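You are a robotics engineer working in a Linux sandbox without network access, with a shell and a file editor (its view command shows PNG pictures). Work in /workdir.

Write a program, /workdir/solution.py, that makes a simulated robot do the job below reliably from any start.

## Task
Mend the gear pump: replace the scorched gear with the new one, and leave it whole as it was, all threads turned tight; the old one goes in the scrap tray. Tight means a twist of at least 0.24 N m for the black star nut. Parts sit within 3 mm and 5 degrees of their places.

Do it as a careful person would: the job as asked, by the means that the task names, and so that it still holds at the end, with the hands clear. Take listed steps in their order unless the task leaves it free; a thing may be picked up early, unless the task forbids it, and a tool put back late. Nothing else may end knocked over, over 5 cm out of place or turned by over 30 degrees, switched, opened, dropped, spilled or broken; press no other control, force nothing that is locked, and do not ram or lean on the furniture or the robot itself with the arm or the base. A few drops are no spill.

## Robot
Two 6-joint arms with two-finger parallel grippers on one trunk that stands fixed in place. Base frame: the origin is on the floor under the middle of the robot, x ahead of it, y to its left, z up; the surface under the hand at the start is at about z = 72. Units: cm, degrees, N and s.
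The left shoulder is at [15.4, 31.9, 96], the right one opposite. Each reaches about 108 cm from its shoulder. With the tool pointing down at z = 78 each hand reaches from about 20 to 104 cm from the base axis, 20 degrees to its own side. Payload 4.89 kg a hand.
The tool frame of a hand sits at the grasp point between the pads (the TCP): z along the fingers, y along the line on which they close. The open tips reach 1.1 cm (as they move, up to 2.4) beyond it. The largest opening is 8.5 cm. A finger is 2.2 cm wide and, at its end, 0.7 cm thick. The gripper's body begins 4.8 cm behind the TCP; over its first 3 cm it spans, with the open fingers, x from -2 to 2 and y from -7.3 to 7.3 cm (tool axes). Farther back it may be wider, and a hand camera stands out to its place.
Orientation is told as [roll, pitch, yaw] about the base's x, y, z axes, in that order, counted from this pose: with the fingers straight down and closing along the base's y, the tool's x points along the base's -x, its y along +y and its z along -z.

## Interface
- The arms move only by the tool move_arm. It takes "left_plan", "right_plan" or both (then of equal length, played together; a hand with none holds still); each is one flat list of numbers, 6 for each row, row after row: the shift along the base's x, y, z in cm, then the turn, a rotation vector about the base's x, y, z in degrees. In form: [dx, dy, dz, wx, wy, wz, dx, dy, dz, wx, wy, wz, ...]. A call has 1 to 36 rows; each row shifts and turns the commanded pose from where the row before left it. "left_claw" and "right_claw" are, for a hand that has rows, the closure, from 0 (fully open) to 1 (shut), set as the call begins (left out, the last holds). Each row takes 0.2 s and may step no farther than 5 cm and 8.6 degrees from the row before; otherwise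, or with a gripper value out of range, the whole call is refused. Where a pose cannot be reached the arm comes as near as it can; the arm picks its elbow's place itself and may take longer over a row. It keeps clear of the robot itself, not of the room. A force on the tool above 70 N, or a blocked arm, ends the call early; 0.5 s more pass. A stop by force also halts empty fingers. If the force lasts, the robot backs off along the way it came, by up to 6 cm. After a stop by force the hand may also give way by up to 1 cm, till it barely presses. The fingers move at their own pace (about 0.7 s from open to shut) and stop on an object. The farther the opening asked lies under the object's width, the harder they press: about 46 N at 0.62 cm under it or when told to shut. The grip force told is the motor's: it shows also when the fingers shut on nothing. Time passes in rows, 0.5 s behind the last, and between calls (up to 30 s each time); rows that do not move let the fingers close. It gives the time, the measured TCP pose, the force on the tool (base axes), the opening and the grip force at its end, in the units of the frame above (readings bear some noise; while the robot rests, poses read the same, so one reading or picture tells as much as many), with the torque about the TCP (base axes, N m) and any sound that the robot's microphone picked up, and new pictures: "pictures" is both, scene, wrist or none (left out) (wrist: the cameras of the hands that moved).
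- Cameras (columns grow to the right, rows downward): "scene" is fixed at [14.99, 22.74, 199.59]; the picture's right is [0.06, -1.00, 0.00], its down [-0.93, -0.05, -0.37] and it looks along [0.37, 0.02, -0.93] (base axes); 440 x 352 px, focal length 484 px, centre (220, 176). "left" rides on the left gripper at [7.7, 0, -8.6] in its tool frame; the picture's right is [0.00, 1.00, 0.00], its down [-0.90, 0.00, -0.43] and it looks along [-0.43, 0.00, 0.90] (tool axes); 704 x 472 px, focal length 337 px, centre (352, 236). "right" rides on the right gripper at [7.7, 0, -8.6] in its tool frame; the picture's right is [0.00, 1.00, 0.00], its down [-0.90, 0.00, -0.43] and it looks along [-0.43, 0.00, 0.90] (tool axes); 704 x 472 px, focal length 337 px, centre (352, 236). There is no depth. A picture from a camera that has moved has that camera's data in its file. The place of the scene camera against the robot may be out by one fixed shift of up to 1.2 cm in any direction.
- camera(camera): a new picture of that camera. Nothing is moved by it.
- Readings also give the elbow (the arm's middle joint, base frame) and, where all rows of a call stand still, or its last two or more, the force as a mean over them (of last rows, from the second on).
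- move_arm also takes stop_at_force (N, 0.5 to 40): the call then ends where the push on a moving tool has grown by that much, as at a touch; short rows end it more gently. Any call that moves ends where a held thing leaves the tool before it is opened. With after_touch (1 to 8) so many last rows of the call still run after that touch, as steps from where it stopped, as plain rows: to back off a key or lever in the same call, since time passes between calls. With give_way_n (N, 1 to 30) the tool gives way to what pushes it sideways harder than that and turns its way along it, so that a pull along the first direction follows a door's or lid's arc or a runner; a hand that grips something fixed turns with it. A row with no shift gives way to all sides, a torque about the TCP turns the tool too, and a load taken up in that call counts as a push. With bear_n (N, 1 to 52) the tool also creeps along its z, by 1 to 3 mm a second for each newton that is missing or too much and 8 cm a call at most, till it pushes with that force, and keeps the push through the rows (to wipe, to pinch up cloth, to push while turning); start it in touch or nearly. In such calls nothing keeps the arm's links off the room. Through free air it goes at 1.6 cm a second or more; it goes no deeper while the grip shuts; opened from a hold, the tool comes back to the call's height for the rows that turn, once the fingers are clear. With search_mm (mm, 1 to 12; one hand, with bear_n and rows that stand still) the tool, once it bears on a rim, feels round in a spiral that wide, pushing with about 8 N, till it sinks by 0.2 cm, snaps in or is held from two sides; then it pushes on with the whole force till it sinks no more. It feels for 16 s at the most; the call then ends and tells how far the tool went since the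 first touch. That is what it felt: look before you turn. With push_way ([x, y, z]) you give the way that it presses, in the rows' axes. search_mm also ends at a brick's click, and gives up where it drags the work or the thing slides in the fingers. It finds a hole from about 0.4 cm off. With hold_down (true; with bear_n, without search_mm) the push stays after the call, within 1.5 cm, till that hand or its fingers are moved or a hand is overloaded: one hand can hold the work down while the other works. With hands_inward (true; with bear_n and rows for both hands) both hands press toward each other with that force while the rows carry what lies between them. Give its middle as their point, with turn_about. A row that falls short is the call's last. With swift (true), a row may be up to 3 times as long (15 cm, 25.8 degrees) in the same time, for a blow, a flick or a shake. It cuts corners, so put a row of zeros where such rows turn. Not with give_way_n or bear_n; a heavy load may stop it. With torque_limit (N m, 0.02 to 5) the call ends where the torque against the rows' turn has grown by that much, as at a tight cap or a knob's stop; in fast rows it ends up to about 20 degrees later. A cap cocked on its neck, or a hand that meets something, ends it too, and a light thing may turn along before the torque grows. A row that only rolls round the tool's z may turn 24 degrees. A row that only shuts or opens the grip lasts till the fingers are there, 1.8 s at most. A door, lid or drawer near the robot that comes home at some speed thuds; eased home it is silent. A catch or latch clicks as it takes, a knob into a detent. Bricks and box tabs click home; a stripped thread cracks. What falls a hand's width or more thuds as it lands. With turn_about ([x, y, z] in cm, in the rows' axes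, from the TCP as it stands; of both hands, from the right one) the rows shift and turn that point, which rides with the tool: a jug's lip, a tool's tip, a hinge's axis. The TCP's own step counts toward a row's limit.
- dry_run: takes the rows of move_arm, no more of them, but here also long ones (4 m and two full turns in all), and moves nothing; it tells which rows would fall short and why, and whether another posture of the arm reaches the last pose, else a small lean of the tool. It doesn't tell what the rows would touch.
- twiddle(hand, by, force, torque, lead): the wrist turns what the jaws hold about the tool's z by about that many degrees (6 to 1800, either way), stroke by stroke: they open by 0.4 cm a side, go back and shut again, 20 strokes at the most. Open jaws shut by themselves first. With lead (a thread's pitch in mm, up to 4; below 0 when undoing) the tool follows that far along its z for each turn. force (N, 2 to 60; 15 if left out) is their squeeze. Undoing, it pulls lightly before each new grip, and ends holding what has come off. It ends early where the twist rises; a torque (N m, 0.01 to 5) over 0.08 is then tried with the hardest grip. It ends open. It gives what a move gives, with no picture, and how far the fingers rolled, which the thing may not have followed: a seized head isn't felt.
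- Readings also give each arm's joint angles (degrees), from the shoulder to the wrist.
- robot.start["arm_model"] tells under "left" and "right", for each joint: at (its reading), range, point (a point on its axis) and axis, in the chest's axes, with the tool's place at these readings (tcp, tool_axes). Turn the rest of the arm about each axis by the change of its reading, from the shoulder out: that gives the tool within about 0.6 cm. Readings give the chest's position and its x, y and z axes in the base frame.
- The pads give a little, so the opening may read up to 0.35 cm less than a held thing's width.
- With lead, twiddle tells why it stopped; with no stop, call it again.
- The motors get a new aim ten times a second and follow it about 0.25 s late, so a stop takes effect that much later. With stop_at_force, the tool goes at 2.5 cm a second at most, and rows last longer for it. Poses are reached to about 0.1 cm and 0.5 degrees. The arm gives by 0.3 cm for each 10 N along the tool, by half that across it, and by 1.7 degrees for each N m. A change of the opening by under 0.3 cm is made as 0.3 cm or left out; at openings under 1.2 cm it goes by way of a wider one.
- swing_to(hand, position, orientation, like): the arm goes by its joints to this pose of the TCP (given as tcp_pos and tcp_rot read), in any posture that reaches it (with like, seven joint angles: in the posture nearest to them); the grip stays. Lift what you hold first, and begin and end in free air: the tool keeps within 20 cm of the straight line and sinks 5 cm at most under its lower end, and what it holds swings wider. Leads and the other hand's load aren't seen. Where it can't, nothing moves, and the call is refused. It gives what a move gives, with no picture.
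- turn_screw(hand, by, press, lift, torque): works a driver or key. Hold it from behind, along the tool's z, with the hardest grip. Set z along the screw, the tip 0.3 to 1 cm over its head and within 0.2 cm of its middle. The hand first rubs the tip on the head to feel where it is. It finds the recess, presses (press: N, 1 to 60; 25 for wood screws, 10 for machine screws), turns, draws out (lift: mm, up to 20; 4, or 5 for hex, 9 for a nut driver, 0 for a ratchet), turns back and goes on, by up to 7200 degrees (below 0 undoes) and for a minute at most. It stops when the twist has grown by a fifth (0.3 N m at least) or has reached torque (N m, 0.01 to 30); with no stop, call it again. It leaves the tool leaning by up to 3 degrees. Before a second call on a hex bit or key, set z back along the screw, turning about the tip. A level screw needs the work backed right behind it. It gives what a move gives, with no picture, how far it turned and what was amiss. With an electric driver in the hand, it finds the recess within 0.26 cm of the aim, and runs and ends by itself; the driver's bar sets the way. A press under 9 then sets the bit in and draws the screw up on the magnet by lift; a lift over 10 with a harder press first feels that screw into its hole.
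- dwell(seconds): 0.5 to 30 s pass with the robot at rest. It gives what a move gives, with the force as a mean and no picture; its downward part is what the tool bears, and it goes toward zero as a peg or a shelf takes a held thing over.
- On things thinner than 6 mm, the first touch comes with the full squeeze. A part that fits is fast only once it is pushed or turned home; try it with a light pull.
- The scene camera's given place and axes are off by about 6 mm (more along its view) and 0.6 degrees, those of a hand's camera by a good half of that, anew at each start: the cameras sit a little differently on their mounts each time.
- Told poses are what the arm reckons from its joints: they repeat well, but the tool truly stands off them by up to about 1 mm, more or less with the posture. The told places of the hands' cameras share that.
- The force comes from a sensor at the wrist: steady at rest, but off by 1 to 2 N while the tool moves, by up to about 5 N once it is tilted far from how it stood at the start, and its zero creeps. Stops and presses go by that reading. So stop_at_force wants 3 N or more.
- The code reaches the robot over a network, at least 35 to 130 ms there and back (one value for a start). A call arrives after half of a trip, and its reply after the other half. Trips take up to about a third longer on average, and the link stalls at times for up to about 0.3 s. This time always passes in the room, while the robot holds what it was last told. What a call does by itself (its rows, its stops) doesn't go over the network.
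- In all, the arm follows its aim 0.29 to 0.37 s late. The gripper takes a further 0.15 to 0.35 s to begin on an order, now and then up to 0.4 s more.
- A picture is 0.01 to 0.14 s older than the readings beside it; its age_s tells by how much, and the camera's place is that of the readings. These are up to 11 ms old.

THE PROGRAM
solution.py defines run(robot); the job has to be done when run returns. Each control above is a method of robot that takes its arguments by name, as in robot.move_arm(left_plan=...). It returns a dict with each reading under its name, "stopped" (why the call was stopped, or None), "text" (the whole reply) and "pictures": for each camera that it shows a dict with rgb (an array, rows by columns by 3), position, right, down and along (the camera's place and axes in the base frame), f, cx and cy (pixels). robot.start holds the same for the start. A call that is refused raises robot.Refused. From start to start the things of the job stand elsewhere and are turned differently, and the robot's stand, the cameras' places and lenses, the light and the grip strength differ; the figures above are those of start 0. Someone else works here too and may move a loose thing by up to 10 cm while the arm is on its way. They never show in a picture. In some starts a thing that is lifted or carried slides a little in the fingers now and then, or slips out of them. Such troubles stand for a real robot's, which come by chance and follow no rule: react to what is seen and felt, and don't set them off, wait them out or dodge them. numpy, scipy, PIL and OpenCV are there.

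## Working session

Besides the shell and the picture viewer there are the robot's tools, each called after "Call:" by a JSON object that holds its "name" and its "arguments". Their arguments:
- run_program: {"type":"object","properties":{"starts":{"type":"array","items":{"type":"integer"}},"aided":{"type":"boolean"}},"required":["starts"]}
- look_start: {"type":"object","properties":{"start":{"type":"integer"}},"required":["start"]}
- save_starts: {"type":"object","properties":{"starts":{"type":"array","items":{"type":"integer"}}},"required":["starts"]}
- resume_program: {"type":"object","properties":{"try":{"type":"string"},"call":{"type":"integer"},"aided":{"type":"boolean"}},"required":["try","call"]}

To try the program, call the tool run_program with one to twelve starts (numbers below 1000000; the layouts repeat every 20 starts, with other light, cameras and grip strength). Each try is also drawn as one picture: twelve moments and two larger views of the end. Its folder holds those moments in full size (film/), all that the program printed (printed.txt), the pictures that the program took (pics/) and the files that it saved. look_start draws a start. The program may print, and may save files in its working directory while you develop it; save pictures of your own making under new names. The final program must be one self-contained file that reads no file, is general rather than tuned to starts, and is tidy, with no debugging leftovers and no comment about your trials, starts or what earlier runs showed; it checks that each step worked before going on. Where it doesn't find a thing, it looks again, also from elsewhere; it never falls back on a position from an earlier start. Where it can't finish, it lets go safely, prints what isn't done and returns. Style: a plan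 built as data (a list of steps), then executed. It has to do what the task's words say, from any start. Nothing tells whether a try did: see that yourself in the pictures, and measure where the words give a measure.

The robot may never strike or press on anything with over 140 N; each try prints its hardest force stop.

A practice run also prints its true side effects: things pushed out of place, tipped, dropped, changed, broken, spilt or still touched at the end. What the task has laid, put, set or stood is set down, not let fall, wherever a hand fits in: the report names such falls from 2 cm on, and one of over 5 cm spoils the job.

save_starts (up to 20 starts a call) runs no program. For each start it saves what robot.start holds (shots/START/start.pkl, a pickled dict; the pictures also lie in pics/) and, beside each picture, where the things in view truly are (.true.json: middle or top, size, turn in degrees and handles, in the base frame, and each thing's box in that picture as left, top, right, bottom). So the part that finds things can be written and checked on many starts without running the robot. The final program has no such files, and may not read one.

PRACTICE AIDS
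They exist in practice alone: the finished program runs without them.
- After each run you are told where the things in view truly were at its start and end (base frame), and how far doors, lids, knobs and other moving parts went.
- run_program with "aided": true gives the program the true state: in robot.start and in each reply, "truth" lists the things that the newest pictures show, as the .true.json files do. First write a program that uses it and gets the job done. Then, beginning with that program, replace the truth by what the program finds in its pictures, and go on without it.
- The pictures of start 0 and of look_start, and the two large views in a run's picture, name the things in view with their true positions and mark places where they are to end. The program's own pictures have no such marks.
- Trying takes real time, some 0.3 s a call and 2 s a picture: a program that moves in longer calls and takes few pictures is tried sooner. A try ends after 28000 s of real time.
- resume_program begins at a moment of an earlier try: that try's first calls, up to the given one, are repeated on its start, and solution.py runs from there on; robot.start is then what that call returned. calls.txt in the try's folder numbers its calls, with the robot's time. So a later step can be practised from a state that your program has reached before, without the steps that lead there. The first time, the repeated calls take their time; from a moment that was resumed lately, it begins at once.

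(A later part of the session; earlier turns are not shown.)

View /workdir/view/m.png

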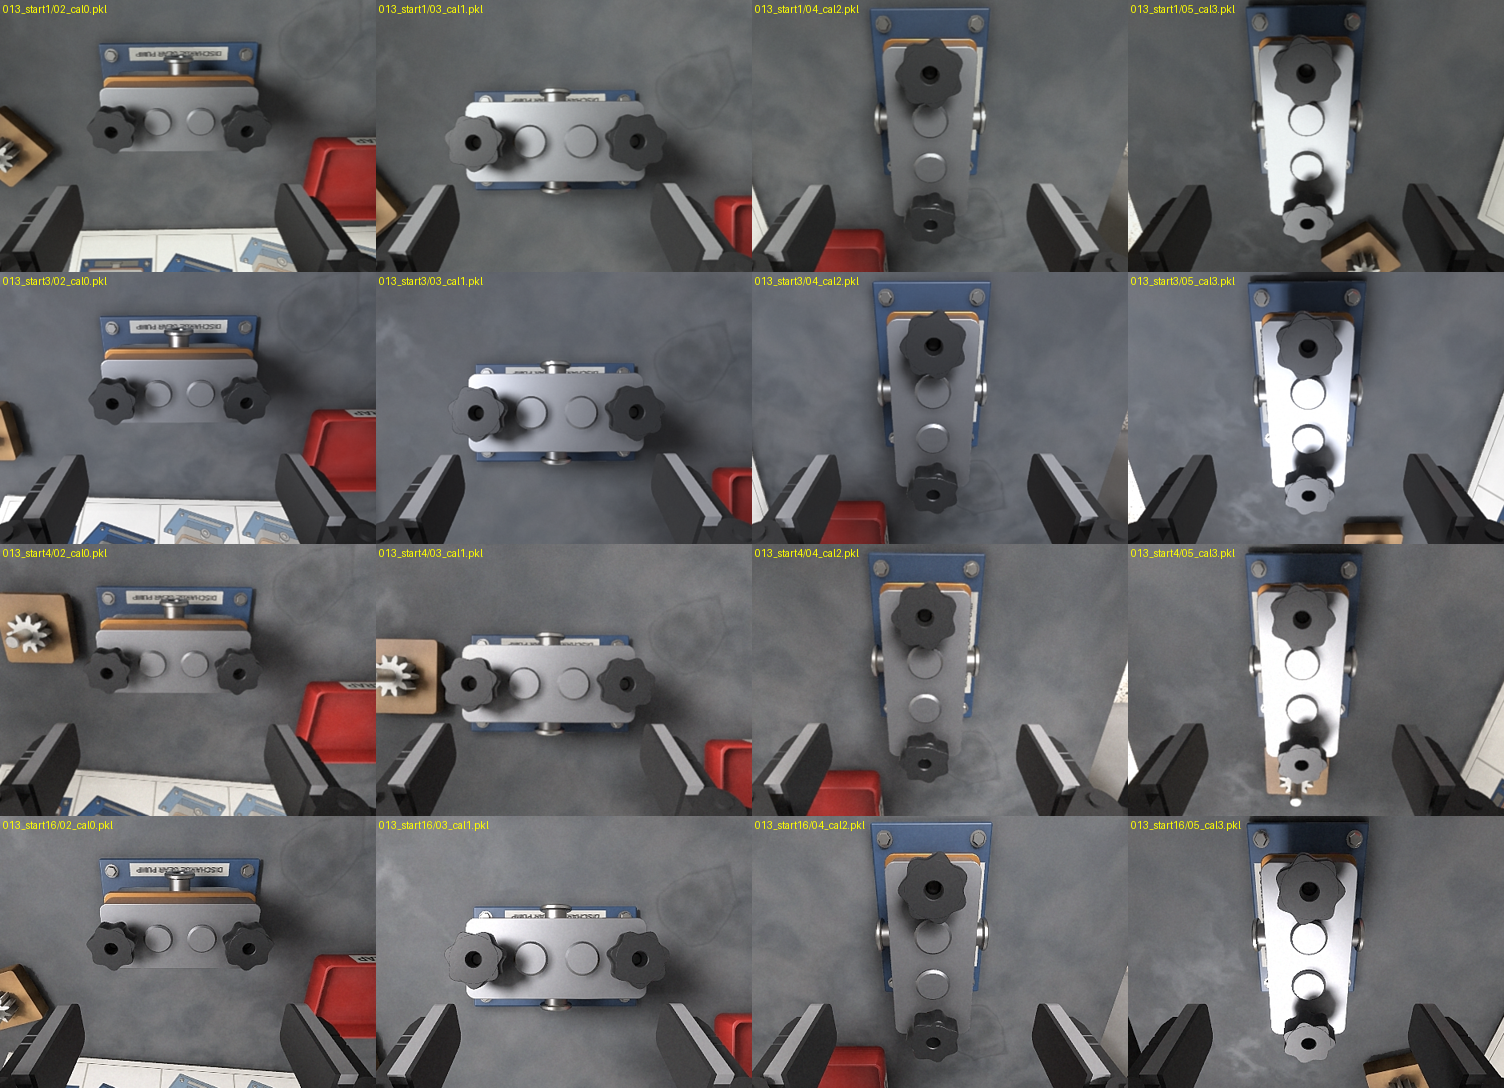

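```bash
cd /workdir && ls && cat dev/a1.py
```

```text
dev
pics
runs
shots
solution.py
start0
view
import pickle, time
import numpy as np
from scipy.spatial.transform import Rotation as Rot
np.set_printoptions(suppress=True, precision=2, linewidth=200)
DOWN = np.diag([-1.0, 1.0, -1.0])
def axes(rpy): return Rot.from_euler("xyz", rpy, degrees=True).as_matrix() @ DOWN
class Arm:
    def __init__(s, robot, side):
        s.robot, s.side, s.last = robot, side, robot.start
        s.n=0; s.sync(); s.truth={}; s.held=None
    def get(s, k): return np.array(s.last[f"{s.side}_{k}"])
    def sync(s): s.p=s.get("tcp_pos"); s.e=s.get("tcp_rot")
    def rows(s, rows, gap=None, tag="", **kw):
        a = {f"{s.side}_plan": [float(v) for v in np.ravel(rows)]}
        if gap is not None: a[f"{s.side}_claw"] = float(1-gap/8.5)
        r=s.last = s.robot.move_arm(**a, **kw)
        extra=[l[:200] for l in r["text"].split("\n") if not l.startswith(("left_","right_","chest","time_s","left joints","right joints"))]
        T=""
        if s.held:
            c=[t for t in r.get("truth",[]) if s.held in t["name"] and "centre" in t]
            if c:
                t=min(c,key=lambda t:np.linalg.norm(np.array(t["centre"])-s.get("tcp_pos")))
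                T=f"HELD {s.held} {axes(s.get('tcp_rot')).T@(np.array(t['centre'])-s.get('tcp_pos'))} yaw {t['yaw']} tilt {t['tilt']}"
        print(f"[{tag}] t={r['time_s']} p={s.get('tcp_pos')} r={s.get('tcp_rot')} F={s.get('ft_force')} Tz={s.get('torque')[2]} g={s.get('finger_gap')}/{s.get('grip_force')} {T}",*extra)
        return r
    def go(s, p=None, e=None, step=4.0, gap=None, tag="go", fine=True, **kw):
        p=s.p if p is None else np.array(p,float); e=s.e if e is None else np.array(e,float)
        d=p-s.p; de=e-s.e
        roll=np.linalg.norm(d)<1e-6 and np.abs(de[:2]).max()<1e-6 and np.abs(e[:2]).max()<.01
        n=int(max(1,np.ceil(np.linalg.norm(d)/step),np.ceil(np.linalg.norm(de)/(22 if roll else 7.5))))
        u=list(np.arange(n+1)/n)
        big=max(np.linalg.norm(d)/n/0.3,np.linalg.norm(de)/n/1.5)
        if fine and big>1.6: u.insert(-1,1-1/n/big)
        rows=[np.r_[d*(b-a),Rot.from_matrix(axes(s.e+de*b)@axes(s.e+de*a).T).as_rotvec(degrees=True)] for a,b in zip(u,u[1:])]
        s.p,s.e=p,e
        while rows:
            r=s.rows(rows[:36],gap,tag,**kw); rows=rows[36:]
            if r["stopped"]:
                y=s.e[2]; s.sync(); s.e[2]+=360*round((y-s.e[2])/360); break
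        return r
    def gap(s,g): return s.rows([np.zeros(6)],g,"gap")
    def exact(s,p,e):
        p=np.array(p,float); e=np.array(e,float)
        s.go(p+[0,0,.3],e); s.go(p,e)
        s.p=s.get("tcp_pos"); y=s.e[2]; s.e=s.get("tcp_rot"); s.e[2]+=360*round((y-s.e[2])/360)
        if np.abs(s.p-p).max()>.035 or np.abs(s.e-e).max()>.15: s.go(p+[0,0,.3],e); s.go(p,e)
    def look(s, name):
        r = s.robot.camera(camera=s.side)
        p = dict(r["pictures"][s.side]); p["truth"] = r.get("truth"); p["tcp"] = s.get("tcp_pos"); p["rot"] = s.get("tcp_rot"); p["gap"] = s.get("finger_gap")
        s.n+=1; pickle.dump(p, open(f"{s.n:02d}_{name}.pkl", "wb")); s.seen=p["truth"]
        for t in s.seen:
            if "centre" in t and "hose" not in t["name"] and "nut" not in t["name"]:
                o=s.truth.get(t["name"])
                if o and np.linalg.norm(np.subtract(o,t["centre"]))>1 and t["name"] in ("wooden gear holder","scrap tray","gear pump leaflet"): print("MOVED",t["name"],o,t["centre"],"at",name)
                s.truth[t["name"]]=t["centre"]
        return p
    def find(s,name,near):
        c=[t for t in s.seen if name in t["name"] and "centre" in t]
        if not c: raise Exception("not seen "+name)
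        t=min(c,key=lambda t:np.linalg.norm(np.array(t["centre"])[:2]-near[:2]))
        if np.linalg.norm(np.array(t["centre"])[:2]-near[:2])>.5: print("MOVED",name,near,t["centre"])
        return t
class Lost(Exception): pass
def run(robot):
    L, R = Arm(robot, "left"), Arm(robot, "right")
    try: job(robot,L,R)
    except Lost as e:
        print("LOST",e); time.sleep(2); L.held=None; L.go([L.p[0]-4,L.p[1],98],[0,0,0],gap=8.5); L.look("lost")
        for t in L.seen:
            if "hose" not in t["name"]: print("   ",t["name"],t.get("centre"),t.get("yaw"),t.get("tilt"))
def job(robot,L,R):
    T=lambda n:[t for t in robot.start["truth"] if t["name"]==n]
    c=np.array(T("gear pump cover")[0]["centre"]); c[2]=0; g0=np.array(T("new gear")[0]["centre"])
    for t in robot.start["truth"]:
        if "centre" in t: L.truth[t["name"]]=t["centre"]
    R.go([40,-42,112],[0,0,0])
    L.go(c+[-8,0,104],[0,0,0]); L.look("survey")
    L.go(c+[0,0,92],[0,0,0]); L.look("cal0")
    L.go(c+[3,0,88],[0,25,0]); L.look("cal1")
    L.go(c+[0,0,88],[0,0,90]); L.look("cal2")
    L.go(c+[0,0,88],[0,0,-90]); L.look("cal3")
    L.go(c+[-2,0,88],[0,-15,0]); L.look("cal4")
    def check(name,w):
        if abs(L.get("finger_gap")-w)>.4: raise Lost(name)
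    def carry(name,w,to,yaw,tag):
        L.go([L.p[0],L.p[1],87.5],step=2); L.look(tag+"_lifted"); check(name,w)
        L.go([to[0],to[1],87.5],[0,0,yaw],step=3); L.look(tag+"_carried"); check(name,w)
    def put(name,w,z,tag,op):
        L.go([L.p[0],L.p[1],z+1],step=2.5); check(name,w); L.go(L.p-[0,0,1.6],step=.15,stop_at_force=4,tag="put")
        z=L.p.copy(); L.gap(op); L.held=None; L.go(L.p+[0,0,7]); L.look(tag+"_put"); L.go([L.p[0],L.p[1],88]); return z
    def pick(name,near,z,yaw,op,tag):
        L.go([near[0],near[1],88],[0,0,yaw],gap=op); L.go([near[0],near[1],min(88,z+8)]); L.look(tag+"_hover")
        t=L.find(name,near); p=np.array(t["centre"]); 
        if np.linalg.norm(p[:2]-near[:2])>1:
            L.go([p[0],p[1],min(88,z+8)]); L.look(tag+"_hover"); t=L.find(name,p); p=np.array(t["centre"])
        L.go([p[0],p[1],z+3]); L.go([p[0],p[1],z],step=.4,stop_at_force=6); L.look(tag+"_around"); L.find(name,p)
        L.held=name; L.gap(0); return t
    spots={}
    for k,(sy,spot) in enumerate(((4.7,[-2,14,0]),(-4.7,[-2,21,0]))):
        pick("nut",c+[0,sy,0],84.1,0,4.6,f"nut{k}")
        j1=L.get("joint angles")[0]; lo,hi=-160-j1,160-j1
        for i in range(8):
            L.gap(4.4); L.go(None,[0,0,lo]); L.gap(0)
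            n=15; L.rows([[0,0,.125*320/360/n,0,0,320/n]]*n,tag="undo"); L.p=L.p+[0,0,.125*320/360]; L.e=L.e+[0,0,320]
            if i>=5:
                L.go(L.p+[0,0,.3],step=.15,tag="pull")
                if L.get("ft_force")[2]>-3: break
                L.go(L.p-[0,0,.3],step=.15)
        L.go(L.p+[0,0,1.5],step=.5); L.go(None,[0,0,0])
        carry("nut",3.26,c+spot,0,f"nut{k}"); spots[k]=put("nut",3.26,75,f"nut{k}",4.6)
    for name,w,z,zt,spot in (("cover",5.2,81.6,74.6,[-13.5,-7.5,0]),("plate",5.8,80.3,74.1,[-13.5,7.5,0])):
        pick(name,c,z,-90,7.4,name); L.go(L.p+[0,0,4.5],step=.5)
        carry(name,w,c+spot,-90,name); spots[name]=put(name,w,zt,name,7.4)
    L.go(c+[0,0,88],[0,0,0]); L.look("open0")
    side=np.sign(np.array([t for t in L.seen if "scorched" in t["name"]][0]["centre"])[1]-c[1]); print("SIDE",side,[(t["name"],t["yaw"]) for t in L.seen if t["name"].endswith("gear")])
    gp=c+[0,side*1.65,0]
    pick("scorched",gp,81.0,-90,3.5,"old"); L.go(L.p+[0,0,3],step=.5)
    tray=np.array(L.truth["scrap tray"]); carry("scorched",1.2,tray,-90,"old"); tray=np.array(L.truth["scrap tray"]); L.go([tray[0],tray[1],87.5]); put("scorched",1.2,77.6,"old",3.5)
    L.go(gp+[0,0,88],[0,0,-90]); L.look("empty"); drive=[t for t in L.seen if "drive" in t["name"]][0]["yaw"]
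    t=pick("new gear",np.array(L.truth["new gear"]),78.2,-90,3.5,"new"); L.go(L.p+[0,0,2],step=.5)
    d=((-90+18-(drive+90))-t["yaw"]+18)%36-18
    carry("new gear",1.2,gp,-90+d,"new")
    def fit(name,w,p,yaw,top,z,op,tag):
        t=L.find(name,L.p); off=np.array(t["centre"])-L.get("tcp_pos"); off=np.where(np.abs(off)>.12,off,0)
        L.exact([p[0]-off[0],p[1]-off[1],top],[0,0,yaw]); L.look(tag+"_over"); check(name,w)
        L.go([L.p[0],L.p[1],z-.4],step=.2,stop_at_force=5,tag="FIT")
        if L.p[2]>z+.3: raise Lost("fit "+name)
        if op: L.gap(op); L.held=None; L.go(L.p+[0,0,6]); L.look(tag+"_done"); L.go([L.p[0],L.p[1],88])
    fit("new gear",1.2,gp,-90+d,84,81.0,3.5,"new")
    for name,w,z,top in (("plate",5.8,80.35,85.2),("cover",5.2,81.6,85.7)):
        pick(name,spots[name],spots[name][2],-90,7.4,name+"2"); carry(name,w,c,-90,name+"2"); fit(name,w,c,-90,top,z,7.4,name+"2")
    for k,sy in ((1,-4.7),(0,4.7)):
        pick("nut",spots[k],74.9,0,4.6,f"nutb{k}"); carry("nut",3.26,c+[0,sy,0],0,f"nutb{k}")
        j1=L.get("joint angles")[0]; lo,hi=-160-j1,160-j1
        L.go(None,[0,0,hi]); fit("nut",3.26,c+[0,sy,0],hi,86,84.9,None,f"nutb{k}"); L.go(L.p-[0,0,.15])
        for i in range(9):
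            n=16 if i<5 else 32
            r=L.rows([[0,0,-.125*320/360/n,0,0,-320/n]]*n,tag="screw",torque_limit=.25); 
            if r["stopped"]: break
            L.p=L.p-[0,0,.125*320/360]; L.e=L.e-[0,0,320]
            L.gap(4.4); L.go(None,[0,0,hi]); L.gap(0)
        L.sync(); L.e[2]=L.get("joint angles")[6]-L.get("joint angles")[0]; L.e[2]=L.get("tcp_rot")[2]+360*round((L.e[2]-L.get("tcp_rot")[2])/360)
        for i in range(3):
            L.gap(4.4); L.go(None,[0,0,70]); L.gap(0)
            r=L.rows([[0,0,0,0,0,-3]]*36,tag="TIGHT",torque_limit=.5); L.sync()
        L.gap(4.6); L.held=None; L.go(L.p+[0,0,5]); L.go(None,[0,0,0]); L.look(f"nutb{k}_done")
    L.go(c+[-4,0,96],[0,0,0]); L.look("end")
```

```bash
cd /workdir && cat dev/mont.py && cat dev/lib.py && ls runs && ls runs/013_start1 | head -100
```

```text
import sys,pickle,os
from PIL import Image, ImageDraw
# usage: mont.py out cols scale [crop l,t,r,b|-] files...
out,cols,scale,crop=sys.argv[1],int(sys.argv[2]),float(sys.argv[3]),sys.argv[4]
ims=[]
for f in sys.argv[5:]:
    im=Image.fromarray(pickle.load(open(f,'rb'))['rgb']) if f.endswith('pkl') else Image.open(f).convert('RGB')
    if crop!='-': im=im.crop(tuple(map(int,crop.split(','))))
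    im=im.resize((int(im.width*scale),int(im.height*scale)),Image.BICUBIC)
    ImageDraw.Draw(im).text((3,3),'/'.join(f.split('/')[-3:])[-40:],fill=(255,255,0))
    ims.append(im)
w,h=max(i.width for i in ims),max(i.height for i in ims)
W=Image.new('RGB',(w*cols,h*((len(ims)+cols-1)//cols)))
for i,im in enumerate(ims): W.paste(im,((i%cols)*w,(i//cols)*h))
W.save(out)
import pickle
np_=__import__("numpy"); np_.set_printoptions(suppress=True, precision=2, linewidth=200)
import numpy as np
from scipy.spatial.transform import Rotation as Rot

DOWN = np.diag([-1.0, 1.0, -1.0])
def axes(rpy): return Rot.from_euler("xyz", rpy, degrees=True).as_matrix() @ DOWN

class Arm:
    def __init__(s, robot, side):
        s.robot, s.side, s.last = robot, side, robot.start
        s.shots = []
    def get(s, k): return np.array(s.last[f"{s.side}_{k}"])
    @property
    def pos(s): return s.get("tcp_pos")
    @property
    def rot(s): return s.get("tcp_rot")
    def brief(s, tag=""):
        r = s.last
        print(f"[{tag}] t={r['time_s']} pos={s.pos} rot={s.rot} F={s.get('ft_force')} T={s.get('torque')} gap={s.get('finger_gap')} grip={s.get('grip_force')} stop={str(r["stopped"])[:40]}")
        for l in r["text"].split("\n"):
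            if not l.startswith(("left_","right_","chest","time_s","left joints","right joints")): print("      |", l[:300]) if not l.startswith("stopped in row") else None
    def rows(s, rows, claw=None, tag="", **kw):
        a = {f"{s.side}_plan": [float(v) for v in np.ravel(rows)]}
        if claw is not None: a[f"{s.side}_claw"] = float(claw)
        s.last = s.robot.move_arm(**a, **kw)
        s.brief(tag)
        return s.last
    def go(s, p, rpy=None, step=4.0, hold=1, claw=None, tag="go", **kw):
        d = np.array(p, float) - s.pos
        w = np.zeros(3) if rpy is None else Rot.from_matrix(axes(rpy) @ axes(s.rot).T).as_rotvec(degrees=True)
        n = int(max(1, np.ceil(np.linalg.norm(d) / step), np.ceil(np.linalg.norm(w) / 8)))
        rows = [np.r_[d, w] / n] * n + [np.zeros(6)] * hold
        while rows:
            r = s.rows(rows[:36], claw, tag, **kw); rows = rows[36:]
            if r["stopped"]: break
        return r
    def gap(s, g, tag="gap"):
        return s.rows([np.zeros(6)], claw=1 - g / 8.5, tag=tag)
    def call(s, name, **kw):
        s.last = getattr(s.robot, name)(**kw); s.brief(name); return s.last
    def look(s, name, cam=None):
        cam = cam or s.side
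        r = s.robot.camera(camera=cam)
        p = dict(r["pictures"][cam]); p["truth"] = r.get("truth"); p["tcp"] = s.pos; p["rot"] = s.rot; p["gap"] = s.get("finger_gap")
        pickle.dump(p, open(f"{name}.pkl", "wb"))
        return p
def thing(truth, name):
    if isinstance(truth, dict): truth = truth.get("things", truth)
    return [t for t in truth if t["name"] == name]
def yawto(L, yaw, dz=0.0, **kw):
    d = yaw - L.rot[2]
    n = int(np.ceil(abs(d)/22)) or 1
    return L.rows([[0,0,dz/n,0,0,d/n]]*n+[[0]*6], tag="yaw", **kw)
def show(p, *names):
    for t in p["truth"]:
        if any(n in t["name"] for n in names): print("     T", t["name"], t.get("centre"), t.get("size"), t.get("yaw"), t.get("tilt"), t.get("foot_top_z"))
002_start0
003_start0
004_start0
005_start0
006_start0
007_start0
008_start0
009_start0
010_start0
011_start0
012_start0
013_start1
013_start16
013_start2
013_start3
013_start4
013_start8
01_survey.pkl
02_cal0.pkl
03_cal1.pkl
04_cal2.pkl
05_cal3.pkl
06_cal4.pkl
07_nut0_hover.pkl
08_nut0_around.pkl
09_nut0_lifted.pkl
10_nut0_carried.pkl
11_nut0_put.pkl
12_nut1_hover.pkl
13_nut1_around.pkl
14_nut1_lifted.pkl
15_nut1_carried.pkl
16_nut1_put.pkl
17_cover_hover.pkl
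18_cover_around.pkl
19_cover_lifted.pkl
20_cover_carried.pkl
21_cover_put.pkl
22_plate_hover.pkl
23_plate_around.pkl
24_plate_lifted.pkl
25_plate_carried.pkl
26_plate_put.pkl
27_open0.pkl
28_old_hover.pkl
29_old_around.pkl
30_old_lifted.pkl
31_old_carried.pkl
32_old_put.pkl
33_empty.pkl
34_new_hover.pkl
35_new_around.pkl
36_new_lifted.pkl
37_new_carried.pkl
38_new_over.pkl
39_new_done.pkl
40_plate2_hover.pkl
41_plate2_around.pkl
42_plate2_lifted.pkl
43_plate2_carried.pkl
44_plate2_over.pkl
45_plate2_done.pkl
46_cover2_hover.pkl
47_cover2_around.pkl
48_cover2_lifted.pkl
49_cover2_carried.pkl
50_cover2_over.pkl
51_cover2_done.pkl
52_nutb1_hover.pkl
53_nutb1_around.pkl
54_nutb1_lifted.pkl
55_nutb1_carried.pkl
56_nutb1_over.pkl
57_nutb1_done.pkl
58_nutb0_hover.pkl
59_nutb0_around.pkl
60_nutb0_lifted.pkl
61_nutb0_carried.pkl
62_nutb0_over.pkl
63_nutb0_done.pkl
64_end.pkl
calls.txt
film
film.png
pics
printed.txt
solution.py
```

```bash
cd /workdir && python dev/mont.py view/m1.png 3 0.8 - runs/013_start1/0[1-9]*.pkl && python dev/mont.py view/m2.png 3 0.8 - runs/013_start1/{10,11,17,18,19,21,22,23,24}*.pkl && python dev/mont.py view/m3.png 3 0.8 - runs/013_start1/{26,27,28,29,30,32,33,34,35}*.pkl && python dev/mont.py view/m4.png 3 0.8 - runs/013_start1/{37,38,39,43,44,45,50,51,56}*.pkl
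```

```text
(no output)
```

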